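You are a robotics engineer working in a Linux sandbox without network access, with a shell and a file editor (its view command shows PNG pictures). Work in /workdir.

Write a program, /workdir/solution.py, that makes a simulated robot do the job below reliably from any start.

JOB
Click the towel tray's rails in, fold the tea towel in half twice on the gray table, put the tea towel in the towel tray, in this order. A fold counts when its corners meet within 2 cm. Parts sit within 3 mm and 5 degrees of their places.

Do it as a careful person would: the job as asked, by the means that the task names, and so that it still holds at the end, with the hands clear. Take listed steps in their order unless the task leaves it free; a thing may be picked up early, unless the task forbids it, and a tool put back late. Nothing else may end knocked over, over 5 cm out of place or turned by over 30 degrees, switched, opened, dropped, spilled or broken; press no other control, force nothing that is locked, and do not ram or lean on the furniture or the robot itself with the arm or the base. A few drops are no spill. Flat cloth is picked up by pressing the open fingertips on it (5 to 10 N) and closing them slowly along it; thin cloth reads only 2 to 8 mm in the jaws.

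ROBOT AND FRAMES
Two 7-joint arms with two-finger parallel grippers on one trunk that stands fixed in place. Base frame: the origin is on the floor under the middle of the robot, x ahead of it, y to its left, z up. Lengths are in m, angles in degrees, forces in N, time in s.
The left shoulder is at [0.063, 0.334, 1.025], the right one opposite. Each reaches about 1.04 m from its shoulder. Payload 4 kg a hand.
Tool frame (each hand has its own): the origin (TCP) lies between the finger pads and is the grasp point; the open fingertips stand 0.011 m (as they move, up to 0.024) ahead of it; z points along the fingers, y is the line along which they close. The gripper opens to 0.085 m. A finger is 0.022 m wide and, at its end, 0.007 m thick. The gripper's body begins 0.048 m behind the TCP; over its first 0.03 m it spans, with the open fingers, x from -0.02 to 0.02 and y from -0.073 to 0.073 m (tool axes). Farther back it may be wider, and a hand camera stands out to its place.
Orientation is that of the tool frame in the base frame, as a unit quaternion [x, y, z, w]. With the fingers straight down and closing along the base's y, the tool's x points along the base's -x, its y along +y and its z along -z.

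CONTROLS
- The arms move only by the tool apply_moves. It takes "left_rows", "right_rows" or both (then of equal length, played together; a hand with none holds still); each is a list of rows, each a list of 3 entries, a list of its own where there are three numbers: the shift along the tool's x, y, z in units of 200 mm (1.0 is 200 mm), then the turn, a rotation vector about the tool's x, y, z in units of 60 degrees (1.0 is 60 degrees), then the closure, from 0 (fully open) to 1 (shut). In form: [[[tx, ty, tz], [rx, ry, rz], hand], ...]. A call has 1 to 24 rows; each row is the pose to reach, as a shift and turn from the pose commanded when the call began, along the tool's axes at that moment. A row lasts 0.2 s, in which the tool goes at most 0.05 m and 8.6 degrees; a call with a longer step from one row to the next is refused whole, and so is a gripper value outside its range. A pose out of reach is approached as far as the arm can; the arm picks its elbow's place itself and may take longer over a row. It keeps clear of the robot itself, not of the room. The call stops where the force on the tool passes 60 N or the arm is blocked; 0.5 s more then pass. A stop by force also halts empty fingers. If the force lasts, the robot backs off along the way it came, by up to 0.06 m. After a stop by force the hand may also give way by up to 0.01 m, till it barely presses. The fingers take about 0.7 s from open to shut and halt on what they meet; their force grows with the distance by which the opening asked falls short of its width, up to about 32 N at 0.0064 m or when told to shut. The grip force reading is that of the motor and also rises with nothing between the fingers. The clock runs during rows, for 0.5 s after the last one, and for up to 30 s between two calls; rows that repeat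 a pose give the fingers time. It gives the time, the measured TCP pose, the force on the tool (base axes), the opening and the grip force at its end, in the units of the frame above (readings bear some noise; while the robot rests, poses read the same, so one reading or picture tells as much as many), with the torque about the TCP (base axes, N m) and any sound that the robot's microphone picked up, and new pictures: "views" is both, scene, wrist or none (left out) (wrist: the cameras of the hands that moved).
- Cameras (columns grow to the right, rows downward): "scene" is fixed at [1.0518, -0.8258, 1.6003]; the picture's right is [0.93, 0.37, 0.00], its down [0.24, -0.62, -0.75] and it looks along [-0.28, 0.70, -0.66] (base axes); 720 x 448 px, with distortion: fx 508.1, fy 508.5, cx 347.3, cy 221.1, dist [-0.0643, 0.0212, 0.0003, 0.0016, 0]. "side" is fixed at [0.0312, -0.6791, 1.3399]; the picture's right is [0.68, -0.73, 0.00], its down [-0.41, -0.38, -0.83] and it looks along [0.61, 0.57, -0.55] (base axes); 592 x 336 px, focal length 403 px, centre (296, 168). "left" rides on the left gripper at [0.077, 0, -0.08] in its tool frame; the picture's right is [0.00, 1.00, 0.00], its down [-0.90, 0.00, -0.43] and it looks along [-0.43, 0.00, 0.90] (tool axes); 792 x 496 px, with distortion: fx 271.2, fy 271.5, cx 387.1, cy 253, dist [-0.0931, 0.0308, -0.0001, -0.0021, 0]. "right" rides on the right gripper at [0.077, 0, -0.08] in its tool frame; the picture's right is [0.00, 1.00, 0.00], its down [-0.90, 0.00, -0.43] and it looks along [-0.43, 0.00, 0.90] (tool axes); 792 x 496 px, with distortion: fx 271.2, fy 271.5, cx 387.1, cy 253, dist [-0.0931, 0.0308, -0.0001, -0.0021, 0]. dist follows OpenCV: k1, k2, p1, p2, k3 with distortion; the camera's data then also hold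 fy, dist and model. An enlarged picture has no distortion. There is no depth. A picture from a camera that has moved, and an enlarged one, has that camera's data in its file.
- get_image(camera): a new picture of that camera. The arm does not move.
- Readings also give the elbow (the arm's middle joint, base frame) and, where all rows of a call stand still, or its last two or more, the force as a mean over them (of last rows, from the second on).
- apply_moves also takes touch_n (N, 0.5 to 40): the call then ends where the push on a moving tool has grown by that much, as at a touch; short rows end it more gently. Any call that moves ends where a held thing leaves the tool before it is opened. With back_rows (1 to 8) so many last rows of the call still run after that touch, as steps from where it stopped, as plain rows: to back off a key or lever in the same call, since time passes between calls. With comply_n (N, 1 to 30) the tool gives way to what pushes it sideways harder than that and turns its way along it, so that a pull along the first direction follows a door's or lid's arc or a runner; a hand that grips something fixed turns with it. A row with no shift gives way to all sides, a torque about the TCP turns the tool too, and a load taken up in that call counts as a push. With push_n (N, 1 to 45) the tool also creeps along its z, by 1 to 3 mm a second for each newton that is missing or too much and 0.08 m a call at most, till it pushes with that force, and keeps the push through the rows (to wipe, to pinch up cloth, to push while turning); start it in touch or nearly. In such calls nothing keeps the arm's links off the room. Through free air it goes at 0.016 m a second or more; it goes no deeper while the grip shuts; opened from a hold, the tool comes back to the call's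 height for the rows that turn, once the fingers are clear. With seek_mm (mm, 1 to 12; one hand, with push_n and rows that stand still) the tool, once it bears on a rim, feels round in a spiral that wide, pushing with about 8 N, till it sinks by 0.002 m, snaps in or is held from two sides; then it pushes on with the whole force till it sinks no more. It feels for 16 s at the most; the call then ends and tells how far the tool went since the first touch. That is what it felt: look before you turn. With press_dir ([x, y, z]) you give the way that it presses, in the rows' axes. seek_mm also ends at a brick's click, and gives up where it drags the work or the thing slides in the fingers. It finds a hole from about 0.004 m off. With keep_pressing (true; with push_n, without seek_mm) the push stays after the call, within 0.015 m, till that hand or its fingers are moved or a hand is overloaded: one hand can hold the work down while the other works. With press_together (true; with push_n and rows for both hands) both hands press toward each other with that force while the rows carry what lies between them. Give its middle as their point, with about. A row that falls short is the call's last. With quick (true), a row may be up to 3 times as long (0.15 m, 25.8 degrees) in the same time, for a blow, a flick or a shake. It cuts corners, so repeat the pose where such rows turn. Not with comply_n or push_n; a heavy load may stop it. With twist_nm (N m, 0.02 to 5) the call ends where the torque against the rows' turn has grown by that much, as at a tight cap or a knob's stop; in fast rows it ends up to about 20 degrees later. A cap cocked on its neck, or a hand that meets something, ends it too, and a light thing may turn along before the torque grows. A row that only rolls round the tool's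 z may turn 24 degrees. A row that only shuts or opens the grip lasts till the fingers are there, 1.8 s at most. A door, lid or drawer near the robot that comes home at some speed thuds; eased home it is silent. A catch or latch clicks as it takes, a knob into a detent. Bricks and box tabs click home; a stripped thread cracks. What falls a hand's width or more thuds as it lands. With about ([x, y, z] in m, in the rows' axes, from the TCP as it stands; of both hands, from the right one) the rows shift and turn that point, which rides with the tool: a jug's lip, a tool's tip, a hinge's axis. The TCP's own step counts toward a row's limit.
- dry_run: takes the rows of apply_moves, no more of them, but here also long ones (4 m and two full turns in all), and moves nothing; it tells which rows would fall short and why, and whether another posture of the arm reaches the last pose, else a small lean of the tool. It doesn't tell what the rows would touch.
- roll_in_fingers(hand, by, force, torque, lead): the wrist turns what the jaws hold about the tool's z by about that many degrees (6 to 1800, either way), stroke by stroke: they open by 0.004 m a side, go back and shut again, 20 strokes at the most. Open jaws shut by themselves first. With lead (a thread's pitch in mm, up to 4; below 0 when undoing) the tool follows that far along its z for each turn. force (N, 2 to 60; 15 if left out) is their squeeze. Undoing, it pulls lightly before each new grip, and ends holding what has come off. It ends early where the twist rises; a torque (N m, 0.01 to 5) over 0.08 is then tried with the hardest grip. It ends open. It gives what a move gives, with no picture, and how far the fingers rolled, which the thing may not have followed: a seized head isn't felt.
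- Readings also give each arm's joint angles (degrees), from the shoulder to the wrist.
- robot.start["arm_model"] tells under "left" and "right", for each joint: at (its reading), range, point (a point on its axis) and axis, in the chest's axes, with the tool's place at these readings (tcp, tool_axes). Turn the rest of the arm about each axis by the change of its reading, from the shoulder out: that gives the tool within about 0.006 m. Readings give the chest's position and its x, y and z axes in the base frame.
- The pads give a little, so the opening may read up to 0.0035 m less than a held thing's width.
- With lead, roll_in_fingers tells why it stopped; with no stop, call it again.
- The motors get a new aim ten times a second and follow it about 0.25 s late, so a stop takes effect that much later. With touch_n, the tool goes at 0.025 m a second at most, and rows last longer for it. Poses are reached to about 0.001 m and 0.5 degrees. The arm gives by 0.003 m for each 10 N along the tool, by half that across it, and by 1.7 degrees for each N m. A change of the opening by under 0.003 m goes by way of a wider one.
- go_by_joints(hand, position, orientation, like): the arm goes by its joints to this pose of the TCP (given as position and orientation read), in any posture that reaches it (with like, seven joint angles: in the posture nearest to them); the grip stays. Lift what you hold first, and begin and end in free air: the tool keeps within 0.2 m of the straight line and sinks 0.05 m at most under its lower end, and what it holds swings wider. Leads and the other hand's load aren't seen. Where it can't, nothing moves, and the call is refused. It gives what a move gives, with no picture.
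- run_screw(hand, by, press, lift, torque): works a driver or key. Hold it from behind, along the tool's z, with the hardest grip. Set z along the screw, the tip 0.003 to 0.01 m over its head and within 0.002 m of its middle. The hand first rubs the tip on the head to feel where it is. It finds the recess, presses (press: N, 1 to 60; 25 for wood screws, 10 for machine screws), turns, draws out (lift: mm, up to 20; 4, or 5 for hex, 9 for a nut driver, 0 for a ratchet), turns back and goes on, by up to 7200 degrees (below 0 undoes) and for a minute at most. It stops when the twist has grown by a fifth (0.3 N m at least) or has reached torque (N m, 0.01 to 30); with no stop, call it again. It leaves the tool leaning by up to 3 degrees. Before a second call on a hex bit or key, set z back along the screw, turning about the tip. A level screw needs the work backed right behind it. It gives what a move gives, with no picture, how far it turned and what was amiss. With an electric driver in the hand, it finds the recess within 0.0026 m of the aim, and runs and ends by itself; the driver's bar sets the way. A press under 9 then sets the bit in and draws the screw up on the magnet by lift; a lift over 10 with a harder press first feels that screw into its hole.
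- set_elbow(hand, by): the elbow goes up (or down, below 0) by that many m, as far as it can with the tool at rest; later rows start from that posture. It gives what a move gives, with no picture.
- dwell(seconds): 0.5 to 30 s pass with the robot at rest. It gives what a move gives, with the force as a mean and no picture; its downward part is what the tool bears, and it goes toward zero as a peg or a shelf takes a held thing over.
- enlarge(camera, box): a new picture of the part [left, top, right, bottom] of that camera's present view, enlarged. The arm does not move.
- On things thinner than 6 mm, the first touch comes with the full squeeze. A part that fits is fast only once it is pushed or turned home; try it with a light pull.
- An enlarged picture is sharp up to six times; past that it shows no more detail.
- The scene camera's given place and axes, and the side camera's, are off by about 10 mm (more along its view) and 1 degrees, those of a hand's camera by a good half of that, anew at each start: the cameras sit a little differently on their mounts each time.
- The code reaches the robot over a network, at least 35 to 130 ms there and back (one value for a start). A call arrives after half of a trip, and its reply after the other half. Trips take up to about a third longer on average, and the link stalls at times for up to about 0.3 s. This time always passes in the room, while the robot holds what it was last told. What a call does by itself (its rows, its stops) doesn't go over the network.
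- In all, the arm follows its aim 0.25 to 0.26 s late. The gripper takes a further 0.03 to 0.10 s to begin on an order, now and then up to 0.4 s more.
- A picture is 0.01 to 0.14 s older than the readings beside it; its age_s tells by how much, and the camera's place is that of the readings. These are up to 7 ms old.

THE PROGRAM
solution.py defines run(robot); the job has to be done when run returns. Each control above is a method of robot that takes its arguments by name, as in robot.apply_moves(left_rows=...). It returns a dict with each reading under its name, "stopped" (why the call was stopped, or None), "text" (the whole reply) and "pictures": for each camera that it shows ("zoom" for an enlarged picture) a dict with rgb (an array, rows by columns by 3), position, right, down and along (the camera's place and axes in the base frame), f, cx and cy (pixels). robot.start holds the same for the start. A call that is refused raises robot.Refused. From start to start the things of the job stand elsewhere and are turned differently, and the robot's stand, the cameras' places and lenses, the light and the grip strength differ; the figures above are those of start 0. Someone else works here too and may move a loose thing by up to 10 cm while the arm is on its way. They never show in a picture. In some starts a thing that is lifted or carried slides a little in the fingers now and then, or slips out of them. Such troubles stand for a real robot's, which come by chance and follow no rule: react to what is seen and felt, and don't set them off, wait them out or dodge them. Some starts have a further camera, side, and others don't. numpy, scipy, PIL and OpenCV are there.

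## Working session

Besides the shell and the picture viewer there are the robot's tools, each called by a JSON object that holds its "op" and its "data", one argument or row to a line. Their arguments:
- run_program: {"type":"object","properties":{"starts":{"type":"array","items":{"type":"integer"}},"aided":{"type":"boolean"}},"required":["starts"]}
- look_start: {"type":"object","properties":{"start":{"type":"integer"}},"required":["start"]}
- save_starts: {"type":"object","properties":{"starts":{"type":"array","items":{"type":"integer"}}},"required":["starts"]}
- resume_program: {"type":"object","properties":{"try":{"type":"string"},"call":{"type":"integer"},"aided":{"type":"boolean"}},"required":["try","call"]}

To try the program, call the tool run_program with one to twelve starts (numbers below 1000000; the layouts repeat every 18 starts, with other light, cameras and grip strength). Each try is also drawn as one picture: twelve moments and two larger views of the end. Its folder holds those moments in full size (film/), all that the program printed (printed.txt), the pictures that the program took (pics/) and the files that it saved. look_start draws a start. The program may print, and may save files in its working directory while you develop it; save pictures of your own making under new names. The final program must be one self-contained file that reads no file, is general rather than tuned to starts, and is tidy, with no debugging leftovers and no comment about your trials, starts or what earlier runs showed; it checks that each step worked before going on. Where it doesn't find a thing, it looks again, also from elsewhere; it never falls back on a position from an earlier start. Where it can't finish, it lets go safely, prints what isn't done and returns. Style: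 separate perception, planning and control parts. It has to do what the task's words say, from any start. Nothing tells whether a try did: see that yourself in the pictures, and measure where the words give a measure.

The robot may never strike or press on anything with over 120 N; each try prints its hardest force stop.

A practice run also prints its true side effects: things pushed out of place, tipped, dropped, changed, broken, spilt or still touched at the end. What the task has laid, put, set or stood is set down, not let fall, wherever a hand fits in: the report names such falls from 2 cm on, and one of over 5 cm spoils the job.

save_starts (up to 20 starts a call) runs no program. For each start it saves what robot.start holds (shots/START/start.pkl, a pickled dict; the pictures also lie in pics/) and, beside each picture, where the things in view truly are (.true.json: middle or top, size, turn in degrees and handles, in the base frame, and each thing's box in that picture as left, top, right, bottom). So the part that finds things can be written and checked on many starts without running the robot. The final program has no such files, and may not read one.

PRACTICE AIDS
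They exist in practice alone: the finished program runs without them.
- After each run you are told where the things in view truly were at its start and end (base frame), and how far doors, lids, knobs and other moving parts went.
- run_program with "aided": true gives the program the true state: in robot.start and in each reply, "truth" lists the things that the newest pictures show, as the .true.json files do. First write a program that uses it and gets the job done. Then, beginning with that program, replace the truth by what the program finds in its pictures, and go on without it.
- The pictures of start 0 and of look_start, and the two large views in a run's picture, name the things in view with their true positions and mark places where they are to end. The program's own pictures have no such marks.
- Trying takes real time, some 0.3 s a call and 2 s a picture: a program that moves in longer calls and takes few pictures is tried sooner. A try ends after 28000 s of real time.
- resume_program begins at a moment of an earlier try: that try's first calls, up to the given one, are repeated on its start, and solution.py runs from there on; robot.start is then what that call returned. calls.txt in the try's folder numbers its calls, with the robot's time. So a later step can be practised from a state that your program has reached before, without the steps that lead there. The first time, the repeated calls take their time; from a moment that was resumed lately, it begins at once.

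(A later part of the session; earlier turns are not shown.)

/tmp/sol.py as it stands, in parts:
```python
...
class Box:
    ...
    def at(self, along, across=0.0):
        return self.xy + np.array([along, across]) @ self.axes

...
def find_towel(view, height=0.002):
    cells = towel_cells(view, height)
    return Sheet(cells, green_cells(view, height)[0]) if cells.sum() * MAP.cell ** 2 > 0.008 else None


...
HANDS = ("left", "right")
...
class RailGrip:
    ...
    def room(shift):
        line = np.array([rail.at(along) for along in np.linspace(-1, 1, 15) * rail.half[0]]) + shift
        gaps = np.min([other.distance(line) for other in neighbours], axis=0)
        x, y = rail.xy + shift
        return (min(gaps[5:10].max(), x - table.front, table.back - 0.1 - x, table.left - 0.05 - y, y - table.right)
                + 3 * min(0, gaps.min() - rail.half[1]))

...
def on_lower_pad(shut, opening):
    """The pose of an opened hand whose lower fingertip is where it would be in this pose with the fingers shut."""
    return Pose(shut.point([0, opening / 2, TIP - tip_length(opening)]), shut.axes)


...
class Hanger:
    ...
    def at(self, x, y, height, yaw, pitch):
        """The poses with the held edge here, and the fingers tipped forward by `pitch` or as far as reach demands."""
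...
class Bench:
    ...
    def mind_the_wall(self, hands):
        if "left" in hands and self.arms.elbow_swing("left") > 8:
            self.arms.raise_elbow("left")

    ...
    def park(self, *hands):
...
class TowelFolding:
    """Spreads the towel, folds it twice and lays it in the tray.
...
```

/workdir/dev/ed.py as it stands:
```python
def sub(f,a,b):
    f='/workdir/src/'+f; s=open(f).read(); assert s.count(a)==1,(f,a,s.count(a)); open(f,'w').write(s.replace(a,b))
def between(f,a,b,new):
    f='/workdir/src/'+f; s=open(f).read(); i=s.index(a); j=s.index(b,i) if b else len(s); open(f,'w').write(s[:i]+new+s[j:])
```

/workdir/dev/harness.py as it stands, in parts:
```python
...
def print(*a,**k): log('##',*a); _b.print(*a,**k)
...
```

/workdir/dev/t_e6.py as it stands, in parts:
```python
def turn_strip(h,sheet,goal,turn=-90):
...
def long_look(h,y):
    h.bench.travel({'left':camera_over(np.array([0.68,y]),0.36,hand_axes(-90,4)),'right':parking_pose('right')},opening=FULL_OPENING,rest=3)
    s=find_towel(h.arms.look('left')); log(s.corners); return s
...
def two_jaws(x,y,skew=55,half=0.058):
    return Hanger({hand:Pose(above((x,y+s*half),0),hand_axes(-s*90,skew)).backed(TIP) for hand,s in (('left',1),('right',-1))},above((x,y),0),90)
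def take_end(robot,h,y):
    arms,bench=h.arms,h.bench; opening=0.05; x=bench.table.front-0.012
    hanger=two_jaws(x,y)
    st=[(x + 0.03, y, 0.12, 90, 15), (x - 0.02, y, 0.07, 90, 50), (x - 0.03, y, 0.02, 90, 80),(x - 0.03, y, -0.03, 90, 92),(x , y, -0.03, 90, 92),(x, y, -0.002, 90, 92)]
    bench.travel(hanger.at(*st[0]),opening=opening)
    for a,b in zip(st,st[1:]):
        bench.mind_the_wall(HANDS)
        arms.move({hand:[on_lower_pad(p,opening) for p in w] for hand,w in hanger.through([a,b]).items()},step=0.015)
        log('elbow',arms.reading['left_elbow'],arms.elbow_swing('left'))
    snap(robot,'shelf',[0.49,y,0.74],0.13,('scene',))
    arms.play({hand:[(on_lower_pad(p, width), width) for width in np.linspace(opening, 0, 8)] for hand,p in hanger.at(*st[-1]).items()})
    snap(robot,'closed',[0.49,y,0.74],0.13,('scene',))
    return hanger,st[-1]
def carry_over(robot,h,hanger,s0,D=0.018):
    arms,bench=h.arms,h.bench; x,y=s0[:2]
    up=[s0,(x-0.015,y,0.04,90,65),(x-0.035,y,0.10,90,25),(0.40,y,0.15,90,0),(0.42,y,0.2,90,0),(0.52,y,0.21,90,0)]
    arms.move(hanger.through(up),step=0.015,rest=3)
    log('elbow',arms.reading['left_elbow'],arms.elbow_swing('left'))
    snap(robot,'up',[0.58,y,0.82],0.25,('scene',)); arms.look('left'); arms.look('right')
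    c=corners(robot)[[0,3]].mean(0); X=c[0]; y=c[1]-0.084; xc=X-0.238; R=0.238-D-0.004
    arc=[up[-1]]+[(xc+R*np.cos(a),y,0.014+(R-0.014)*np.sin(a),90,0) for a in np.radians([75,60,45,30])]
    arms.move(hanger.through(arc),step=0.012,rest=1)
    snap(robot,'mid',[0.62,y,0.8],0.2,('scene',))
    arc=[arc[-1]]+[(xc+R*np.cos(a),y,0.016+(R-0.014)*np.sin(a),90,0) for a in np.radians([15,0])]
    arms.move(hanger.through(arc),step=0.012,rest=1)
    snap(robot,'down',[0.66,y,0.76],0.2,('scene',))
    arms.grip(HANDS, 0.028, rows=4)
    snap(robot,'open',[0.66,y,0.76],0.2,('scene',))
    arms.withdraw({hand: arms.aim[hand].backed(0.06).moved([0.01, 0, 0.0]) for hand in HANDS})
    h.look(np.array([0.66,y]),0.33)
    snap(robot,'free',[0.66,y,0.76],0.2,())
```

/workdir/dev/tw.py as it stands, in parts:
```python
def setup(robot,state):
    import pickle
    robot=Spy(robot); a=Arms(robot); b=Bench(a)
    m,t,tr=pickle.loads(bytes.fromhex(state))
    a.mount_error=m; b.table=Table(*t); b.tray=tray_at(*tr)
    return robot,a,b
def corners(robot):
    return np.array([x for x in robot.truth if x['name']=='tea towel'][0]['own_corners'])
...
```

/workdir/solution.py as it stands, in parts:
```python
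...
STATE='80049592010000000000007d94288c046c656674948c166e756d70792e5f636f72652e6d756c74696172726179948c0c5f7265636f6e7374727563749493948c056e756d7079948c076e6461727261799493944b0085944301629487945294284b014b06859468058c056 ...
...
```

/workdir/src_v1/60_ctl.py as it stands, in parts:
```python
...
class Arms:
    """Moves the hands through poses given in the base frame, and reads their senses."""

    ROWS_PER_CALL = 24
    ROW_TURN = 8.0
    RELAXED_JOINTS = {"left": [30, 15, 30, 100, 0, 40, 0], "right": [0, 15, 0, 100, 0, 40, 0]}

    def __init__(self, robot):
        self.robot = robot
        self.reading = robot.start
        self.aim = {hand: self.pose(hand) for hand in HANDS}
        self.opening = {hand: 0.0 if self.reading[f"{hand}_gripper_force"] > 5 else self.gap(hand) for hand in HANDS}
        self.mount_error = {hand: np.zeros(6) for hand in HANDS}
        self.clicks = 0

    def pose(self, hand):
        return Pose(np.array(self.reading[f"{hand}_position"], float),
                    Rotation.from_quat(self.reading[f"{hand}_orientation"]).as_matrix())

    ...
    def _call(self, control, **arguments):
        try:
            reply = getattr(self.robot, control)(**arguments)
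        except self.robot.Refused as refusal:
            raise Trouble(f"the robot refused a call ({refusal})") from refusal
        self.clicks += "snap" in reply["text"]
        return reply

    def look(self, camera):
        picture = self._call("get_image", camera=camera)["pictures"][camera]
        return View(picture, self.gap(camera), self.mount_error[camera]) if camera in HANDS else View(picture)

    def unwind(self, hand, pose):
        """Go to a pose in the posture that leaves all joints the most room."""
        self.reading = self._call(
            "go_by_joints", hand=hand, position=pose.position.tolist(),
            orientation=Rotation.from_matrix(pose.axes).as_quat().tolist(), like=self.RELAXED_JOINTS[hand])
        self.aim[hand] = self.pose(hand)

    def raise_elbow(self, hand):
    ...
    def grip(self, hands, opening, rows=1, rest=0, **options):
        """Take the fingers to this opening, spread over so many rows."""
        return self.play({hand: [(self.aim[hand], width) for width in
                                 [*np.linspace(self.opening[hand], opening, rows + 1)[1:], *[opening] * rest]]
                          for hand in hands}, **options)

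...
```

```bash
cd /workdir && cat mk mkt dev/harness.py dev/tw.py dev/t_all.py dev/p_e6.py; tail -20 solution.py; cat show lg tws
```

```text
#!/bin/bash
# mk < test code : sources + logging harness + test code
cd /workdir; cat src/*.py dev/harness.py - > solution.py; python -c "import solution"
#!/bin/bash
# mkt RUNDIR < test code : towel test with the state of that run
cd /workdir; (cat dev/tw.py; python -c "print('STATE=%r'%open('runs/$1/state.pkl','rb').read().hex())"; cat) | ./mk

import time as _time, json as _json, builtins as _b
_LOG=open('log.txt','w',buffering=1); _T0=_time.time()
np.set_printoptions(precision=4,suppress=True,linewidth=200)
def log(*a): _b.print(*a,file=_LOG)
def print(*a,**k): log('##',*a); _b.print(*a,**k)
class Spy:
    def __init__(s,r): s._r=r; s.start=r.start; s.Refused=r.Refused; s.n=0; s.truth=r.start.get('truth'); s.npic=0
    def __getattr__(s,name):
        def call(**kw):
            try: rep=getattr(s._r,name)(**kw)
            except s._r.Refused as e: s.n+=1; log(s.n,name,'REFUSED',e); raise
            s.n+=1
            if name in('get_image','enlarge'):
                import pickle
                p=dict(next(iter(rep['pictures'].values()))); p['cam']=kw['camera']; p['truth']=rep.get('truth')
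                p['rgb']=cv2.imencode('.jpg',p['rgb'][:,:,::-1],[1,97,cv2.IMWRITE_JPEG_SAMPLING_FACTOR,cv2.IMWRITE_JPEG_SAMPLING_FACTOR_444])[1]
                p['mount']=_ARMS[0].mount_error.get(kw['camera'],np.zeros(6)) if _ARMS else np.zeros(6)
                if _ARMS and kw['camera'] in HANDS: p['gap']=_ARMS[0].gap(kw['camera']); q=_ARMS[0].pose(kw['camera']); p['tool']=(q.position,q.axes)
                pickle.dump(p,open(f"p{s.n:03d}_{kw['camera']}.pkl",'wb'))
                t=''
                if rep.get('truth'):
                    s.truth=rep['truth']
                    for x in s.truth:
                        if x['name']=='tea towel': t=f"towel {x['own_corners']} open {x['lies_open']} top {x['top_z']} "+str({k:v for k,v in x.items() if k not in ('name','centre','corners','own_corners','lies_open','top_z')} or '')
                if t==getattr(s,'_t',None): t=''
                else: s._t=t
                log(s.n,name,kw['camera'],t)
            elif 'time' in rep:
                hs=[h for h in HANDS if h+'_rows' in kw or kw.get('hand')==h]
                o={k:v for k,v in kw.items() if not k.endswith('rows') and k not in('press_dir','position','orientation','like','hand')}
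                ex=[l[:150] for l in rep['text'].split('\n') if not l.startswith(('left_','right_','chest','time','left joints','right joints','stops so'))]
                log(s.n,f"t={rep['time']:.0f}/{_time.time()-_T0:.0f}",o or '',' | '.join(f"{h[0].upper()} {rep[h+'_position']} F{rep[h+'_force']} g{rep[h+'_finger_gap']} J{[int(j) for j in rep[h+'_joint angles']]}".replace(', ',',') for h in hs),ex or '')
            return rep
        if name.startswith('_'): raise AttributeError(name)
        return call
_ARMS=[]
_ai=Arms.__init__
def _ai2(s,r): _ai(s,r); _ARMS[:]=[s]
Arms.__init__=_ai2
_bs=Bench.survey
def _bs2(s):
    _bs(s); import pickle
    pickle.dump((s.arms.mount_error,(s.table.front,s.table.left),(s.tray.xy,s.tray.yaw)),open('state.pkl','wb'))
    f=lambda r:f"({r.xy[0]:.3f},{r.xy[1]:.3f},{r.yaw:.0f},{r.length})"
    log('SURVEY',s.table,'tray',s.tray.xy,round(s.tray.yaw,1),s.filled_seats,'stand',*map(f,s.rails),'stray',*map(f,s.strays))
Bench.survey=_bs2
_TF=[]
_tf=TowelFolding.__init__
def _tf2(s,b): _tf(s,b); _TF[:]=[s]
TowelFolding.__init__=_tf2
def FOLDS(): return _TF[0].folds
def setup(robot,state):
    import pickle
    robot=Spy(robot); a=Arms(robot); b=Bench(a)
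    m,t,tr=pickle.loads(bytes.fromhex(state))
    a.mount_error=m; b.table=Table(*t); b.tray=tray_at(*tr)
    return robot,a,b
def corners(robot):
    return np.array([x for x in robot.truth if x['name']=='tea towel'][0]['own_corners'])
def tip_len(opening): return 0.024-0.013*(opening/FULL_OPENING)**2.3
def tip_pose(xy,h,axes,opening=0.0):
    low=-np.clip(axes[2,0]*8,-1,1)*0.011
    return Pose(above(xy,h)-axes@[low,0,tip_len(opening)],axes)
def lean_axes(hand,xys,yaw=None,h=0.06,least=0):
    out=angle_of(np.mean(xys,axis=0)-SHOULDER[hand][:2]); yaw=out if yaw is None else yaw
    for lean in range(least,56,2):
        ax=hand_axes(yaw,lean)
        if all(within_reach(hand,tip_pose(xy,z,ax),0.005) for xy in xys for z in (0,h)): break
    return ax
def top(b,y=0.08,x=0.64,h=0.36):
    b.travel({'right':parking_pose('right'),'left':viewing_pose('left',np.array([x,y]),h)},opening=FULL_OPENING,rest=3)
    return b.arms.look('left')
def push(a,tracks,n):
    h=next(iter(tracks))
    return a.play(tracks,push_n=n,press_dir=(-UP@a.aim[h].axes).tolist())
def drag2(b,moves,n=4,step=0.012,opening=0.0):
    a=b.arms; yaw={h:angle_of(np.mean(m,axis=0)-SHOULDER[h][:2]) for h,m in moves.items()}
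    for lean in range(0,56,2):
        ax={h:hand_axes(yaw[h],lean) for h in moves}
        if all(within_reach(h,tip_pose(xy,z,ax[h]),0.005) for h,m in moves.items() for xy in m for z in (0,0.06)): break
    log('lean',lean)
    b.travel({h:tip_pose(m[0],0.05,ax[h]) for h,m in moves.items()},opening=opening)
    a.move({h:[tip_pose(m[0],0.008,ax[h])] for h,m in moves.items()},step=0.012)
    cnt=int(min(19,max(norm(m[1]-m[0]) for m in moves.values())/step+1))
    push(a,{h:[(a.aim[h].moved(np.append(m[1]-m[0],0)*s),opening) for s in [0]*5+list(np.arange(1,cnt+1)/cnt)] for h,m in moves.items()},n)
    a.move({h:[a.aim[h].raised(0.04)] for h in moves})
def hold(b,h,xy,n=8,least=0):
    a=b.arms; ax=lean_axes(h,[xy],least=least)
    b.travel({h:tip_pose(xy,0.05,ax)},opening=0.0)
    a.move({h:[tip_pose(xy,0.008,ax)]},step=0.012)
    a.press(h,n,rows=6,keep_pressing=True)
def rise(a,*hs,d=0.05): a.move({h:[a.aim[h].raised(d)] for h in hs},step=0.02)
def ins(c,i,d=0.018): return c[i]+d*unit(c.mean(0)-c[i])
def zoom(robot,cam,xyz,half=0.12):
    v=View(robot.start['pictures'][cam]) if cam in robot.start.get('pictures',{}) and cam not in HANDS else None
    if v is None:
        if cam not in _CAMS: _CAMS[cam]=View(next(iter(robot._r.get_image(camera=cam)['pictures'].values()))); robot.n+=1
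        v=_CAMS[cam]
    p,_=v.project(np.array(xyz,float)); r=v.matrix[0,0]*half/norm(np.array(xyz)-v.origin); H,W=v.hue.shape
    robot.enlarge(camera=cam,box=[int(max(0,p[0]-r)),int(max(0,p[1]-r*.7)),int(min(W,p[0]+r)),int(min(H,p[1]+r*.7))])
_CAMS={}
def pinch(b,spec,n=6,rows=8):
    # spec: hand -> (xy, axes, opening)
    a=b.arms
    for h,(xy,ax,op) in spec.items(): a.opening[h]=op
    b.travel({h:tip_pose(xy,0.05,ax,op) for h,(xy,ax,op) in spec.items()})
    a.move({h:[tip_pose(xy,0.01,ax,op)] for h,(xy,ax,op) in spec.items()},step=0.012,rest=1)
    for h,(xy,ax,op) in spec.items():
        push(a,{h:[(a.aim[h],w) for w in [op]*6+list(np.linspace(op,0,rows+1)[1:])+[0,0]]},n)
def arc(p,q,ax0,ax1,peak,end=0.008,n=12):
    out=[]
    for s in np.linspace(0,1,n+1)[1:]:
        t=(1-np.cos(np.pi*s))/2*0.5+0.5*s
        ax=Pose(np.zeros(3),ax0).toward(Pose(np.zeros(3),ax1),t).axes
        out.append(tip_pose(p+(q-p)*t,peak*np.sin(np.pi*s)+end*s,ax))
    return out
def pinch(b,spec,n=6,rows=8):
    # spec: hand -> (xy, axes, opening, final xy)
    a=b.arms
    for h,(xy,ax,op,e) in spec.items(): a.opening[h]=op
    b.travel({h:tip_pose(xy,0.05,ax,op) for h,(xy,ax,op,e) in spec.items()})
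    a.move({h:[tip_pose(xy,0.012,ax,op)] for h,(xy,ax,op,e) in spec.items()},step=0.012,rest=1)
    for h,(xy,ax,op,e) in spec.items():
        push(a,{h:[(a.aim[h].moved(np.append(e-xy,0)*(1-w/op)),w) for w in [op]*6+list(np.linspace(op,0,rows+1)[1:])+[0,0]]},n)
def tent(p,q,y0,y1,l0,l1,end=0.006,n=12,bulge=0.15,slack=0.0):
    out=[]; R=norm(q-p)/2
    for s in np.linspace(0,1,n+1)[1:]:
        z=(R-slack)*((1-bulge)*(1-abs(2*s-1))+bulge*np.sqrt(1-(2*s-1)**2))
        t=np.clip((s-0.1)/0.8,0,1)
        out.append(tip_pose(p+(q-p)*s,z+end*s,hand_axes(y0+(y1-y0)*t,l0+(l1-l0)*t)))
    return out
def release(a,outs,op=0.03,wipe=0.04):
    a.play({h:[(a.aim[h].moved(np.append(u,0)*w/2),w) for w in np.linspace(0,op,6)[1:]]+[(a.aim[h].moved(np.append(u,0)*(op/2+w)),op) for w in np.linspace(0,wipe,7)] for h,u in outs.items()})
    rise(a,*outs)
def lay_(P,axs,L,u,run=0.05,end=0.006,n=10):
    # P: hand->xy of the hang point; bottom edge touches, then hands go along u
    out={}
    for h in P:
        pts=[(0,L+0.012),(run*0.5,L-0.008),(run,L-0.025)]+[(run+(L-0.025-end)*s,(L-0.025)*(1-s)+end*s) for s in np.linspace(0,1,n+1)[1:]]
        out[h]=[tip_pose(P[h]+u*d,z,axs[h]) for d,z in pts]
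    return out
def push(a,tracks,n):
    return a.play(tracks,push_n=n,press_dir=unit(sum(-UP@a.aim[h].axes for h in tracks)).tolist())
def pinch2(b,P,ax,op,n=6,rows=8):
    a=b.arms
    b.travel({h:tip_pose(P[h],0.05,ax[h],op) for h in P},opening=op)
    a.move({h:[tip_pose(P[h],0.01,ax[h],op)] for h in P},step=0.012,rest=1)
    push(a,{h:[(a.aim[h],w) for w in [op]*6+list(np.linspace(op,0,rows+1)[1:])+[0,0]] for h in P},n)
class Bar:
    """two hands as one rigid thing: frame at mid tips, yaw = direction from right to left hand"""
    def __init__(s,a,hands=HANDS,yaw=None):
        tips={h:a.aim[h].point([0,0,TIP]) for h in hands}; s.mid=np.mean(list(tips.values()),axis=0); s.mid[2]=TABLE_Z+0.003
        s.yaw=angle_of(tips['left']-tips['right']) if yaw is None else yaw; s.p=dict((h,a.aim[h]) for h in hands)
    def at(s,xy,z,yaw,roll=0):
        R=turning(roll*np.append(heading(yaw),0))@turning((yaw-s.yaw)*UP)
        return {h:Pose(above(xy,z)+R@(p.position-s.mid),R@p.axes) for h,p in s.p.items()}
    def path(s,keys):
        ps=[s.at(k[:2],*k[2:]) for k in keys]
        return {h:[p[h] for p in ps] for h in s.p}
def dense(keys,n=4):
    keys=np.array(keys,float); return [a+(b-a)*s for a,b in zip(keys,keys[1:]) for s in np.linspace(0,1,n+1)[1:]]
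def edge_axes(h,roll,lam):
    s=1 if h=='left' else -1
    return turning(np.array([0,-roll,0.]))@hand_axes(-90*s,lam)
def edge_pose(h,p,roll,lam):
    ax=edge_axes(h,roll,lam); return Pose(np.array(p)-ax@[0,0,0.013],ax)
def bar_path(keys,half,lam):
    return {h:[edge_pose(h,[k[0],k[1]+s*half,TABLE_Z+k[2]],k[3],lam) for k in keys] for h,s in (('left',1),('right',-1))}
def pinch1(t,h,xy,ax,op=0.045):
    a=t.arms
    t._come_down({h:(xy,ax)},op)
    a.press_along({h:[(a.aim[h],w) for w in [op]*5+list(np.linspace(op,0,10))+[0,0]]},6)
def shape(robot,tag,cam='scene',at=None,half=0.2):
    if at is None: robot.get_image(camera=cam)
    else: zoom(robot,cam,at,half)
    c=corners(robot); _b.print(tag,'max',int(1000*max(norm(p-q) for p in c for q in c)),'0-1',np.round((c[0]-c[1])*1000).astype(int),'2-1',np.round((c[2]-c[1])*1000).astype(int),'3-0',np.round((c[3]-c[0])*1000).astype(int),'gaps',[_ARMS[0].gap(h) for h in HANDS])
_run=run
def run(robot): _run(Spy(robot))
import sys; sys.path.insert(0,'dev')
from fk import *
x=0.484
def nearest(h,p,like):
    return min((ik(h,p,sw,like)[0] for sw in range(-50,50,4)),key=lambda q:norm(q-like))
for y,wall in ((0.01,0.5),(0.07,0.6)):
  hg=two_jaws(x,y,55)
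  st=[(x+0.2,y,0.3,90,85),(x - 0.025, y, 0.07, 90, 85),(x - 0.03, y, -0.03, 90, 85),(x , y, -0.03, 90, 85),(x, y, -0.002, 90, 85),(x-0.015,y,0.04,90,55),(x-0.035,y,0.10,90,20),(0.41,y,0.16,90,0),(0.43,y,0.2,90,0),(0.52,y,0.21,90,0),(0.68,y,0.16,90,0),(0.75,y,0.016,90,0)]
  for h,like,park in (('left',[0,38,0,108,65,-75,50],[7,13,9,97,-3,44,3]),('right',[-3,38,-8,108,58,-70,55],[3,14,20,96,-16,46,24])):
        p0=hg.at(*st[0])[h]; q=nearest(h,p0,like)
        print(y,h,q,swiv(fk(h,q)[0]).round())
        T=np.array([fk(h,u)[0][7] for u in np.linspace(park,q,11)]); d=unit(T[-1]-T[0]); print('   dev',norm(np.cross(T-T[0],d)).max().round(2),T[[2,4,6,8]].round(2).tolist())
        Q=np.array(track(h,q,fine(p0,hg.through(st)[h]))); E=np.array([fk(h,q)[0][3] for q in Q])
        print('    min',Q.min(0).round(),'max',Q.max(0).round(),'wall room',(wall-E[::8,1]).round(2) if h=='left' else E[::8,1].round(2))
    arc=[up[-1]]+[(xc+R*np.cos(a),y,0.014+(R-0.014)*np.sin(a),90,0) for a in np.radians([75,60,45,30])]
    arms.move(hanger.through(arc),step=0.012,rest=1)
    snap(robot,'mid',[0.62,y,0.8],0.2,('scene',))
    arc=[arc[-1]]+[(xc+R*np.cos(a),y,0.016+(R-0.014)*np.sin(a),90,0) for a in np.radians([15,0])]
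    arms.move(hanger.through(arc),step=0.012,rest=1)
    snap(robot,'down',[0.66,y,0.76],0.2,('scene',))
    arms.grip(HANDS, 0.028, rows=4)
    snap(robot,'open',[0.66,y,0.76],0.2,('scene',))
    arms.withdraw({hand: arms.aim[hand].backed(0.06).moved([0.01, 0, 0.0]) for hand in HANDS})
    h.look(np.array([0.66,y]),0.33)
    snap(robot,'free',[0.66,y,0.76],0.2,())
def run(robot):
    robot,arms,bench=setup(robot,STATE)
    t=TowelFolding(bench); t.folds=1; h=t.hands; y=0.02
    s=find_towel(arms.look('left'))
    turn_strip(h,s,np.array([bench.table.front-0.03+0.238,y]))
    s=long_look(h,y); y=s.corners[:2,1].mean()
    print(corners(robot))
    bench.park(*HANDS)
    carry_over(robot,h,*take_end(robot,h,y))
#!/usr/bin/env python
# sh RUN [cols width] [numbers...] : ortho montage of top views
import sys; sys.path.insert(0,'/workdir/dev')
from lib import *
fs=sorted(glob.glob(f'/workdir/runs/{sys.argv[1]}/p*.pkl'))
if len(sys.argv)>4: fs=[f for f in fs if str(int(f.split('/p')[-1].split('_')[0])) in sys.argv[4:]]
ims=[]
for f in fs:
    v=view(f); ims.append(ortho(v) if v.p['cam'] in HANDS and v.axes[2,2]<-0.9 and v.origin[2]>0.95 and v.p['f']<400 and v.origin[1]>-0.2 else v.p['rgb'][:,:,::-1].copy())
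mo.mont(ims,int(sys.argv[2]),int(sys.argv[3]),'/workdir/v/m.png',[f.split('/')[-1][:-4] for f in fs])
#!/bin/bash
sed 's/ J\[[^]]*\]//g; s/, /,/g' /workdir/runs/$1/log.txt | cut -c1-${3:-210} | grep "${2:-.}"
#!/usr/bin/env python
import sys,re,ast,numpy as np
for r in sys.argv[1:]:
    L=open(f'/workdir/runs/{r}/log.txt').read().split('\n'); c=None; out=[]; n=0; pulls=[]; last=''
    for l in L:
        m=re.search(r'towel (\[\[.*\]\]) open (\S+)',l)
        if m: c=np.array(ast.literal_eval(m[1])); op=m[2]
        if 'get_image' in l: k=l.split()[0]
        if l.startswith('pull'): pulls.append(re.sub(r'[^0-9]','',l[4:])+('s' if 'sweep' in l else '')+('!' if 'False' in l else ''))
        if l.startswith('match'): out.append('m%.2f'%float(l.split()[-1]))
        if l.startswith('## Towel'): out.append('\n  '+l)
        if l.startswith('sheet'):
            f=int(l.split()[1]); sp=re.search(r'\]\] (\[.*)',l)[1]
            if c is None: t=''
            elif f==0: t='open '+op
            elif f==1: D=np.linalg.norm(c[:,None]-c,axis=2)+np.eye(4); t='gap %d'%(1000*D.min(1).max())
            else: t='gap %d '%(1000*np.linalg.norm(c[:,None]-c,axis=2).max())+str(np.round((c-c[1])[:,:2]*1000).astype(int).tolist()).replace(' ','')
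            s=f'\n  p{k} f{f} {sp} {t}'
            if f==0: last=s
            else:
                if last: out.append('\n  '+' '.join(pulls)+last); last=''; pulls=[]
                out.append(s)
    print(r,*out,' '.join(pulls),last)
```

```bash
cd /workdir && tail -30 runs/067_start15/calls.txt | cut -c1-160; ./lg 067_start15 . 260 | tail -30; cat dev/fk.py; ls runs | tail -25
```

```text
348 619.1 s get_image
349 623.7 s apply_moves
350 625.3 s apply_moves
351 629.0 s apply_moves
352 630.4 s apply_moves
353 634.4 s apply_moves
354 634.5 s get_image
355 639.2 s apply_moves
356 640.8 s apply_moves
357 640.8 s get_image
358 640.9 s get_image
359 645.8 s apply_moves
360 651.1 s apply_moves
361 652.3 s apply_moves
362 658.0 s apply_moves
363 665.6 s apply_moves
364 666.9 s apply_moves
365 670.9 s apply_moves
366 671.0 s get_image
367 671.0 s get_image
368 675.4 s apply_moves
369 677.0 s apply_moves
370 678.4 s apply_moves
371 682.8 s apply_moves
372 687.1 s apply_moves
373 688.5 s apply_moves
374 692.4 s apply_moves
375 692.5 s get_image
376 696.1 s apply_moves
377 701.1 s apply_moves
1 get_image left towel [[0.547,0.32,0.743],[0.547,-0.153,0.742],[0.549,-0.157,0.741],[0.552,0.316,0.741]] open 0.49 top 0.753 
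2 t=675/5  L [0.6299,0.2312,0.8293] F[0.9,-1.0,0.4] g0.0 | R [0.631,-0.0986,0.8273] F[0.5,0.0,0.3] g0.0001 
3 t=677/7  L [0.6287,0.2317,0.7736] F[-0.4,0.7,0.0] g0.0 | R [0.6301,-0.0976,0.7722] F[0.0,0.5,-0.7] g0.0001 
4 t=678/10 {'push_n': 5} L [0.631,0.2323,0.768] F[-1.4,-0.9,3.1] g0.0 | R [0.6286,-0.0978,0.7658] F[1.3,0.7,4.7] g0.0001 
clear 0.15708389551575197 [np.True_,np.True_]
5 t=683/23 {'push_n': 5} L [0.7753,0.156,0.7678] F[-1.7,-0.1,2.7] g0.0 | R [0.54,-0.0767,0.7661] F[0.7,-0.6,2.9] g0.0001 
clear 0.0732133448030573 [np.False_,np.True_]
6 t=687/35 {'push_n': 5} L [0.8558,0.0175,0.7681] F[0.0,1.2,2.4] g0.0 | R [0.5248,0.0196,0.7659] F[-0.3,-0.3,2.8] g0.0001 
7 t=688/37  L [0.8428,0.0222,0.815] F[-0.7,-0.8,0.4] g0.0 | R [0.5252,0.0197,0.8151] F[0.1,-0.3,-1.0] g0.0001 
8 t=692/40  L [0.6808,0.0915,1.014] F[-0.3,0.1,-0.1] g0.0853 | R [0.5792,-0.4191,1.0403] F[-0.2,-0.3,-0.1] g0.0846 
9 get_image left towel [[0.941,0.104,0.743],[0.476,0.101,0.726],[0.477,0.099,0.716],[0.938,0.099,0.741]] open 0.5 top 0.751 
[[ 0.4798  0.1081]
 [ 0.4854 -0.0676]
 [ 0.941  -0.065 ]
 [ 0.9433  0.1095]]
## [[0.941 0.104 0.743]
 [0.476 0.101 0.726]
 [0.477 0.099 0.716]
 [0.938 0.099 0.741]]
10 t=696/44  L [0.5804,0.3307,1.0398] F[0.0,-0.3,-0.6] g0.0853 
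11 t=701/47  L [0.5188,0.1281,0.8973] F[0.3,0.7,0.7] g0.0504 | R [0.5195,-0.1059,0.8962] F[0.1,-0.2,1.5] g0.05 ['the left upper arm leant on something,up to 25 N','stopped in row 17 (left hand): the arm was blocked (upper arm on something outside); the command
import sys; sys.path.insert(0,'/workdir/dev')
from lib import *
import re
S=pickle.load(open('/workdir/shots/0/start.pkl','rb'))
def fk(h,q):
    m=S['arm_model'][h]; P=np.array(m['point']+[m['tcp']]); A=np.array(m['axis']+m['tool_axes'])
    for i in range(7):
        R=turning(unit(A[i])*(q[i]-m['at'][i])); P[i+1:]=P[i]+(P[i+1:]-P[i])@R.T; A[i+1:]=A[i+1:]@R.T
    return P+[0,0,1.025],A
def swiv(P):
    s,e,w=P[1],P[3],P[5]; n=unit(w-s); up=unit(UP-n*n[2]); left=np.cross(up,n)
    return np.degrees(np.arctan2((e-s)@left,(e-s)@up))
if __name__=='__main__':
  for r in sys.argv[2:]:
    for l in open(f'/workdir/runs/{r}/log.txt'):
        for k,p,j in re.findall(r'([LR]) (\[[^]]*\]) F\S+ g\S+ J(\[[^]]*\])',l):
            if k==sys.argv[1]:
                P,A=fk({'L':'left','R':'right'}[k],eval(j)); print(r[:3],l.split()[0],np.round(eval(p),2),j,'elb',P[3].round(2),'wr',P[5].round(2),int(swiv(P)))
def ik(h,pose,sw=0,q0=(0,30,0,100,0,40,0)):
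    def res(q):
        P,A=fk(h,q); return np.r_[(P[7]-pose.position)*300,Rotation.from_matrix(A[7:]@pose.axes).as_rotvec(degrees=True),swiv(P)-sw]
    s=least_squares(res,np.array(q0,float)); P,_=fk(h,s.x); return np.round(wrap(s.x)),round(s.cost,1),P[3].round(2),P[5].round(2)
def track(h,q,poses,w=1.0,gain=0.0,home=None):
    q=np.array(q,float); out=[]
    for p in poses:
        for _ in range(60):
            P,A=fk(h,q); e=np.r_[p.position-P[7],Rotation.from_matrix(p.axes@A[7:]).as_rotvec()]
            if norm(e)<1e-4: break
            J=np.array([np.r_[np.cross(A[i],P[7]-P[i]),A[i]] for i in range(7)]).T
            d=np.linalg.pinv(J)@e; q+=np.degrees(d*min(1,0.05/np.abs(d).max()))
        out.append(q.copy())
    return out
def fine(start,poses,step=0.02):
    out=[]
    for p in poses:
        n=int(max(norm(p.position-start.position)/step,norm(start.turn_to(p))/5))+1
        out+=[start.toward(p,(i+1)/n) for i in range(n)]; start=p
    return out
def pose_of(h,q):
    P,A=fk(h,q); return Pose(P[7],Rotation.from_matrix(A[7:].T).as_matrix())
def two_jaws(x,y,skew=55,half=0.058,flip=False):
    return Hanger({hand:Pose(above((x,y+s*half),0),hand_axes(-s*90,skew)).backed(TIP) for hand,s in (('left',1),('right',-1))},above((x,y),0),90)
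059_start11
059_start15
059_start2
059_start3
059_start6
059_start8
060_start15
061_start0
061_start10
061_start11
061_start12
061_start13
061_start14
061_start15
061_start16
061_start17
061_start5
061_start7
061_start9
062_start15
063_start15
064_start15
065_start15
066_start15
067_start15
```

```bash
cd /workdir && PYTHONPATH=dev python3 - <<'E'
from ed import *
sub('src/60_ctl.py','''    def unwind(self, hand, pose):
        """Go to a pose in the posture that leaves all joints the most room."""
        self.reading = self._call(
            "go_by_joints", hand=hand, position=pose.position.tolist(),
            orientation=Rotation.from_matrix(pose.axes).as_quat().tolist(), like=self.RELAXED_JOINTS[hand])
        self.aim[hand] = self.pose(hand)
''','''    def assume(self, hand, pose, postures):
        """Go to a pose by the joints, in the posture that is nearest to the given one."""
        self.reading = self._call(
            "go_by_joints", hand=hand, position=pose.position.tolist(),
            orientation=Rotation.from_matrix(pose.axes).as_quat().tolist(), like=postures[hand])
        self.aim[hand] = self.pose(hand)

    def unwind(self, hand, pose):
        self.assume(hand, pose, self.RELAXED_JOINTS)
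''')
sub('src/60_ctl.py','''    RELAXED_JOINTS = {"left": [30, 15, 30, 100, 0, 40, 0], "right": [0, 15, 0, 100, 0, 40, 0]}
''','''    RELAXED_JOINTS = {"left": [30, 15, 30, 100, 0, 40, 0], "right": [0, 15, 0, 100, 0, 40, 0]}
    LEVEL_HAND_JOINTS = {"left": [0, 38, 0, 108, 65, -75, 50], "right": [-3, 38, -8, 108, 58, -70, 55]}
''')
between('dev/t_e6.py','def take_end(','    for a,b in zip(st,st[1:]):','''def take_end(robot,h,y):
    arms,bench=h.arms,h.bench; opening=0.05; x=bench.table.front-0.012
    hanger=two_jaws(x,y)
    st=[(x+0.2,y,0.3,90,85),(x - 0.025, y, 0.07, 90, 85),(x - 0.03, y, -0.03, 90, 85),(x , y, -0.03, 90, 85),(x, y, -0.002, 90, 85)]
    arms.grip(HANDS,opening,rows=1)
    for hand,p in hanger.at(*st[0]).items(): arms.assume(hand,on_lower_pad(p,opening),arms.LEVEL_HAND_JOINTS)
''')
sub('dev/t_e6.py',"        bench.mind_the_wall(HANDS)\n","")
sub('dev/t_e6.py',"up=[s0,(x-0.015,y,0.04,90,65),(x-0.035,y,0.10,90,25),(0.40,y,0.15,90,0),(0.42,y,0.2,90,0),(0.52,y,0.21,90,0)]","up=[s0,(x-0.015,y,0.04,90,55),(x-0.035,y,0.10,90,20),(0.41,y,0.16,90,0),(0.43,y,0.2,90,0),(0.52,y,0.21,90,0)]")
E
cat dev/ed.py; sed -n 20,45p dev/t_e6.py
cat > dev/r_e6.py <<'E'
def run(robot):
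    robot,arms,bench=setup(robot,STATE)
    t=TowelFolding(bench); t.folds=1; h=t.hands; y=0.02
    s=find_towel(arms.look('left'))
    turn_strip(h,s,np.array([bench.table.front-0.03+0.238,y]))
    s=long_look(h,y); y=s.corners[:2,1].mean()
    print(corners(robot))
    bench.park(*HANDS)
    carry_over(robot,h,*take_end(robot,h,y))
E
cat dev/t_e6.py dev/r_e6.py | ./mkt 059_start15
```

```text
def sub(f,a,b):
    f='/workdir/src/'+f; s=open(f).read(); assert s.count(a)==1,(f,a,s.count(a)); open(f,'w').write(s.replace(a,b))
def between(f,a,b,new):
    f='/workdir/src/'+f; s=open(f).read(); i=s.index(a); j=s.index(b,i) if b else len(s); open(f,'w').write(s[:i]+new+s[j:])
def snap(robot,tag,at,half=0.2,cams=('scene','side')):
    for c in cams: zoom(robot,c,at,half)
    c=corners(robot); _b.print(tag,'max',int(1000*max(norm(p-q) for p in c for q in c)),np.round(c*1000).astype(int).tolist(),[_ARMS[0].gap(h) for h in HANDS])
def two_jaws(x,y,skew=55,half=0.058):
    return Hanger({hand:Pose(above((x,y+s*half),0),hand_axes(-s*90,skew)).backed(TIP) for hand,s in (('left',1),('right',-1))},above((x,y),0),90)
def take_end(robot,h,y):
    arms,bench=h.arms,h.bench; opening=0.05; x=bench.table.front-0.012
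    hanger=two_jaws(x,y)
    st=[(x + 0.03, y, 0.12, 90, 15), (x - 0.02, y, 0.07, 90, 50), (x - 0.03, y, 0.02, 90, 80),(x - 0.03, y, -0.03, 90, 92),(x , y, -0.03, 90, 92),(x, y, -0.002, 90, 92)]
    bench.travel(hanger.at(*st[0]),opening=opening)
    for a,b in zip(st,st[1:]):
        bench.mind_the_wall(HANDS)
        arms.move({hand:[on_lower_pad(p,opening) for p in w] for hand,w in hanger.through([a,b]).items()},step=0.015)
        log('elbow',arms.reading['left_elbow'],arms.elbow_swing('left'))
    snap(robot,'shelf',[0.49,y,0.74],0.13,('scene',))
    arms.play({hand:[(on_lower_pad(p, width), width) for width in np.linspace(opening, 0, 8)] for hand,p in hanger.at(*st[-1]).items()})
    snap(robot,'closed',[0.49,y,0.74],0.13,('scene',))
    return hanger,st[-1]
def carry_over(robot,h,hanger,s0,D=0.018):
    arms,bench=h.arms,h.bench; x,y=s0[:2]
    up=[s0,(x-0.015,y,0.04,90,65),(x-0.035,y,0.10,90,25),(0.40,y,0.15,90,0),(0.42,y,0.2,90,0),(0.52,y,0.21,90,0)]
    arms.move(hanger.through(up),step=0.015,rest=3)
    log('elbow',arms.reading['left_elbow'],arms.elbow_swing('left'))
    snap(robot,'up',[0.58,y,0.82],0.25,('scene',)); arms.look('left'); arms.look('right')
    c=corners(robot)[[0,3]].mean(0); X=c[0]; y=c[1]-0.084; xc=X-0.238; R=0.238-D-0.004
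    arc=[up[-1]]+[(xc+R*np.cos(a),y,0.014+(R-0.014)*np.sin(a),90,0) for a in np.radians([75,60,45,30])]Traceback (most recent call last):
  File "<stdin>", line 2, in <module>
  File "/workdir/dev/ed.py", line 2, in sub
    f='/workdir/src/'+f; s=open(f).read(); assert s.count(a)==1,(f,a,s.count(a)); open(f,'w').write(s.replace(a,b))
                           ~~~~^^^
FileNotFoundError: [Errno 2] No such file or directory: '/workdir/src/src/60_ctl.py'
```

```bash
cd /workdir && PYTHONPATH=dev python3 - <<'E'
from ed import *
sub('60_ctl.py','''    def unwind(self, hand, pose):
        """Go to a pose in the posture that leaves all joints the most room."""
        self.reading = self._call(
            "go_by_joints", hand=hand, position=pose.position.tolist(),
            orientation=Rotation.from_matrix(pose.axes).as_quat().tolist(), like=self.RELAXED_JOINTS[hand])
        self.aim[hand] = self.pose(hand)
''','''    def assume(self, hand, pose, postures):
        """Go to a pose by the joints, in the posture that is nearest to the given one."""
        self.reading = self._call(
            "go_by_joints", hand=hand, position=pose.position.tolist(),
            orientation=Rotation.from_matrix(pose.axes).as_quat().tolist(), like=postures[hand])
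        self.aim[hand] = self.pose(hand)

    def unwind(self, hand, pose):
        self.assume(hand, pose, self.RELAXED_JOINTS)
''')
sub('60_ctl.py','''    RELAXED_JOINTS = {"left": [30, 15, 30, 100, 0, 40, 0], "right": [0, 15, 0, 100, 0, 40, 0]}
''','''    RELAXED_JOINTS = {"left": [30, 15, 30, 100, 0, 40, 0], "right": [0, 15, 0, 100, 0, 40, 0]}
    LEVEL_HAND_JOINTS = {"left": [0, 38, 0, 108, 65, -75, 50], "right": [-3, 38, -8, 108, 58, -70, 55]}
''')
between('../dev/t_e6.py','def take_end(','    for a,b in zip(st,st[1:]):','''def take_end(robot,h,y):
    arms,bench=h.arms,h.bench; opening=0.05; x=bench.table.front-0.012
    hanger=two_jaws(x,y)
    st=[(x+0.2,y,0.3,90,85),(x - 0.025, y, 0.07, 90, 85),(x - 0.03, y, -0.03, 90, 85),(x , y, -0.03, 90, 85),(x, y, -0.002, 90, 85)]
    arms.grip(HANDS,opening,rows=1)
    for hand,p in hanger.at(*st[0]).items(): arms.assume(hand,on_lower_pad(p,opening),arms.LEVEL_HAND_JOINTS)
''')
sub('../dev/t_e6.py',"        bench.mind_the_wall(HANDS)\n","")
sub('../dev/t_e6.py',"up=[s0,(x-0.015,y,0.04,90,65),(x-0.035,y,0.10,90,25),(0.40,y,0.15,90,0),(0.42,y,0.2,90,0),(0.52,y,0.21,90,0)]","up=[s0,(x-0.015,y,0.04,90,55),(x-0.035,y,0.10,90,20),(0.41,y,0.16,90,0),(0.43,y,0.2,90,0),(0.52,y,0.21,90,0)]")
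E
cat dev/t_e6.py dev/r_e6.py | ./mkt 059_start15
```

```text
(no output)
```

{"op": "resume_program", "data": {
  "try": "059_start15",
  "call": 366,
  "aided": true
}}

```text
start 15: the program crashed; ended at 749 s after 35 calls; force stops 0; side effects: none; picture: runs/068_start15/film.png
truly, at the start (base frame, m): long rail middle [0.678, 0.438, 0.757], turned 80.0 degrees; long rail middle [0.763, 0.352, 0.757], turned -85.0 degrees; short rail middle [0.656, 0.218, 0.757], turned 156.0 degrees; short rail middle [0.719, -0.182, 0.757], turned 30.0 degrees; tea towel middle [0.797, 0.05, 0.759], its own corners [[0.691, 0.141, 0.741], [0.729, -0.023, 0.741], [0.914, -0.037, 0.741], [0.843, 0.186, 0.741]], 24% lying open; gray table top [0.845, -0.025, 0.74], turned -90.0 degrees; towel tray top [0.71, -0.4, 0.749], turned -90.0 degrees; door lever middle [0.339, 0.572, 1.021], turned to -0.0 degrees (shut 0.0, open 40.0); towel tray middle [0.71, -0.4, 0.747], turned -90.0 degrees
truly, at the end (base frame, m): long rail middle [0.711, -0.276, 0.766], turned -90.0 degrees; long rail middle [0.71, -0.526, 0.766], turned 90.0 degrees; short rail middle [0.861, -0.402, 0.766], turned -90.0 degrees; short rail middle [0.561, -0.4, 0.766], turned 90.0 degrees; tea towel middle [0.68, -0.028, 0.746], its own corners [[0.785, 0.08, 0.743], [0.681, -0.044, 0.747], [0.673, -0.053, 0.745], [0.782, 0.074, 0.741]], 28% lying open; gray table top [0.845, -0.025, 0.74], turned -90.0 degrees; towel tray top [0.711, -0.401, 0.749], turned -90.0 degrees; towel tray middle [0.711, -0.401, 0.747], turned -90.0 degrees
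truly, parts that move: door lever turns from 0 (shut) to 40 (open) degrees: -0 at the start, -0 to -0 on the way, -0 at the end
[[0.94  0.104 0.743]
 [0.475 0.101 0.725]
 [0.478 0.099 0.715]
 [0.936 0.099 0.741]]
shelf max 465 [[940, 104, 743], [475, 100, 752], [495, 97, 739], [936, 99, 741]] [0.05, 0.0498]
closed max 466 [[939, 104, 743], [473, 99, 751], [495, 98, 739], [936, 99, 741]] [0.0001, 0.0032]
up max 353 [[785, 79, 743], [484, -70, 852], [500, -74, 849], [782, 74, 741]] [0.0001, 0.0032]
mid max 173 [[785, 79, 743], [669, -42, 756], [674, -54, 751], [782, 74, 741]] [0.0001, 0.0032]
down max 173 [[785, 80, 743], [667, -39, 757], [674, -53, 745], [782, 74, 741]] [0.0001, 0.0032]
open max 173 [[785, 80, 743], [663, -35, 755], [673, -53, 745], [782, 74, 741]] [0.0279, 0.0277]
Traceback (most recent call last):
  File "solution.py", line 2194, in run
    carry_over(robot,h,*take_end(robot,h,y))
    ~~~~~~~~~~^^^^^^^^^^^^^^^^^^^^^^^^^^^^^^
  File "solution.py", line 2184, in carry_over
    h.look(np.array([0.66,y]),0.33)
    ~~~~~~^^^^^^^^^^^^^^^^^^^^^^^^^
  File "solution.py", line 1714, in look
    bench.travel({hand: overhead_pose(hand, xy, height), other_hand(hand): parking_pose(other_hand(hand))},
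    ~~~~~~~~~~~~^^^^^^^^^^^^^^^^^^^^^^^^^^^^^^^^^^^^^^^^^^^^^^^^^^^^^^^^^^^^^^^^^^^^^^^^^^^^^^^^^^^^^^^^^^^
  File "solution.py", line 1274, in travel
    self.arms.move(paths, step=0.045, opening=opening, rest=rest)
    ~~~~~~~~~~~~~~^^^^^^^^^^^^^^^^^^^^^^^^^^^^^^^^^^^^^^^^^^^^^^^
  File "solution.py", line 1199, in move
    raise Trouble(self.reading["stopped"] or "a pose was out of reach")
<run_path>.Trouble: a pose was out of reach
```

```bash
cd /workdir && cut -c1-330 runs/068_start15/log.txt | sed 's/, /,/g' | tail -32; ./show 068_start15 3 640
```

```text
 [0.478 0.099 0.715]
 [0.936 0.099 0.741]]
10 t=696/51  L [0.5799,0.3306,1.0382] F[0.2,0.3,-0.7] g0.0851 J[6,13,8,98,-4,44,4] 
11 t=698/52  L [0.58,0.3304,1.0384] F[0.4,0.3,-0.6] g0.0503 J[6,13,8,98,-4,44,3] | R [0.5781,-0.4192,1.0397] F[0.5,0.2,-0.3] g0.0498 J[4,14,22,97,-17,45,25] 
12 t=704/55  L [0.67,0.0942,1.016] F[0.6,-0.3,-1.3] g0.0503 J[-1,45,1,109,60,-74,63] 
13 t=711/59  R [0.6752,-0.0543,1.0658] F[-0.2,0.2,-0.4] g0.0498 J[-1,40,-6,107,59,-65,60] 
14 t=716/62  L [0.4465,0.0953,0.7857] F[0.9,-1.4,0.5] g0.0503 J[-11,89,-5,132,67,-99,126] | R [0.4492,-0.0538,0.8359] F[-0.5,-0.2,-0.8] g0.0498 J[-6,82,-13,139,57,-98,127] 
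elbow [0.471,0.421,1.0286] 9.927270036761893
15 t=718/64  L [0.4415,0.0936,0.6848] F[1.0,-0.5,0.0] g0.0503 J[-11,102,-4,118,68,-99,125] | R [0.445,-0.0533,0.7356] F[-0.3,0.8,-0.1] g0.0498 J[-6,96,-10,126,61,-99,128] 
elbow [0.461,0.4131,0.9349] 9.507661695885561
16 t=719/66  L [0.4707,0.0941,0.6852] F[-3.4,0.6,-0.2] g0.0503 J[-11,99,-5,115,67,-96,120] | R [0.4748,-0.0542,0.7361] F[-0.4,-0.7,0.2] g0.0498 J[-6,93,-10,122,59,-95,122] 
elbow [0.466,0.4161,0.9559] 10.466976832573168
17 t=720/68  L [0.4706,0.094,0.7131] F[-2.6,-0.2,-0.8] g0.05 J[-11,96,-5,119,66,-96,121] | R [0.4736,-0.0542,0.7642] F[0.2,0.5,1.5] g0.0498 J[-6,89,-11,126,58,-96,123] 
elbow [0.469,0.4143,0.9805] 10.048321155631314
19 enlarge scene towel [[0.94,0.104,0.743],[0.475,0.1,0.752],[0.495,0.097,0.739],[0.936,0.099,0.741]] open 0.5 top 0.763 
20 t=723/78  L [0.4709,0.0966,0.7378] F[-2.3,-0.2,-0.6] g0.0001 J[-11,92,-5,123,66,-96,121] | R [0.4704,-0.0561,0.7421] F[0.0,-0.7,4.9] g0.0032 J[-6,93,-10,123,60,-97,123] 
21 enlarge scene towel [[0.939,0.104,0.743],[0.473,0.099,0.751],[0.495,0.098,0.739],[0.936,0.099,0.741]] open 0.51 top 0.762 
22 t=729/101  L [0.4865,0.0983,0.9582] F[0.2,0.1,-0.9] g0.0001 J[-11,33,-11,107,119,-60,-46] | R [0.4858,-0.0568,0.9607] F[0.4,-0.5,-0.2] g0.0032 J[-39,78,-96,106,49,42,33] 
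23 t=731/105  L [0.52,0.0987,0.9624] F[-0.1,-0.1,0.0] g0.0001 J[-10,36,-10,100,121,-62,-50] | R [0.5191,-0.0572,0.9639] F[-0.4,-0.2,0.1] g0.0032 J[-37,79,-96,99,48,46,37] 
elbow [0.3038,0.3789,1.3636] 7.497144783893305
24 enlarge scene towel [[0.785,0.079,0.743],[0.484,-0.07,0.852],[0.5,-0.074,0.849],[0.782,0.074,0.741]] open 0.33 top 0.965 
25 get_image left towel [[0.785,0.079,0.743],[0.483,-0.071,0.852],[0.498,-0.075,0.849],[0.782,0.074,0.741]] open 0.33 top 0.965 
26 get_image right towel [[0.785,0.079,0.743],[0.482,-0.071,0.852],[0.496,-0.076,0.849],[0.782,0.074,0.741]] open 0.33 top 0.965 
27 t=736/126  L [0.733,0.0694,0.8686] F[-0.2,-0.7,0.2] g0.0001 J[-1,68,-5,47,126,-73,-69] | R [0.7317,-0.0856,0.8685] F[-0.1,-0.8,-0.2] g0.0032 J[-19,92,-98,47,46,70,69] 
28 enlarge scene towel [[0.785,0.079,0.743],[0.669,-0.042,0.756],[0.674,-0.054,0.751],[0.782,0.074,0.741]] open 0.25 top 0.87 
29 t=739/135  L [0.7624,0.0692,0.77] F[-0.2,0.0,0.3] g0.0001 J[0,82,-5,32,127,-74,-70] | R [0.7614,-0.085,0.7696] F[0.4,-0.7,0.0] g0.0032 J[-13,99,-96,31,45,72,83] 
30 enlarge scene towel [[0.785,0.08,0.743],[0.667,-0.039,0.757],[0.674,-0.053,0.745],[0.782,0.074,0.741]] open 0.25 top 0.784 
31 t=742/142  L [0.7625,0.0693,0.7703] F[1.1,0.5,0.3] g0.0279 J[0,82,-5,32,127,-74,-70] | R [0.7615,-0.0852,0.7698] F[0.5,-0.3,0.2] g0.0277 J[-13,99,-96,31,45,72,83] 
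32 enlarge scene towel [[0.785,0.08,0.743],[0.663,-0.035,0.755],[0.673,-0.053,0.745],[0.782,0.074,0.741]] open 0.25 top 0.784 
33 t=743/149  L [0.7724,0.1185,0.8043] F[0.3,-0.3,0.7] g0.0279 J[-4,81,-4,27,127,-80,-72] | R [0.7709,-0.1348,0.8055] F[0.4,-0.2,0.1] g0.0277 J[-14,96,-99,26,46,79,85] 
34 t=744/150 {'by': 0.2} L [0.7725,0.1181,0.8042] F[-0.2,-0.5,-0.2] g0.0279 J[-4,82,-4,27,127,-80,-72] ['left hand out of reach,approached as far as the arm can: row 1']
35 t=749/153  L [0.5967,-0.0019,0.9789] F[0.0,-0.5,-0.4] g0.0853 J[58,66,97,55,103,-105,-175] | R [0.5775,-0.4192,1.0398] F[-0.1,0.3,-0.6] g0.085 J[-62,37,-82,95,49,58,-29] ['left hand out of reach,approached as far as the arm can: row 18 (row 18: joint 7 at its end (1 is at the shoulder); short by 0.011 m and 5.0 degrees)']
```

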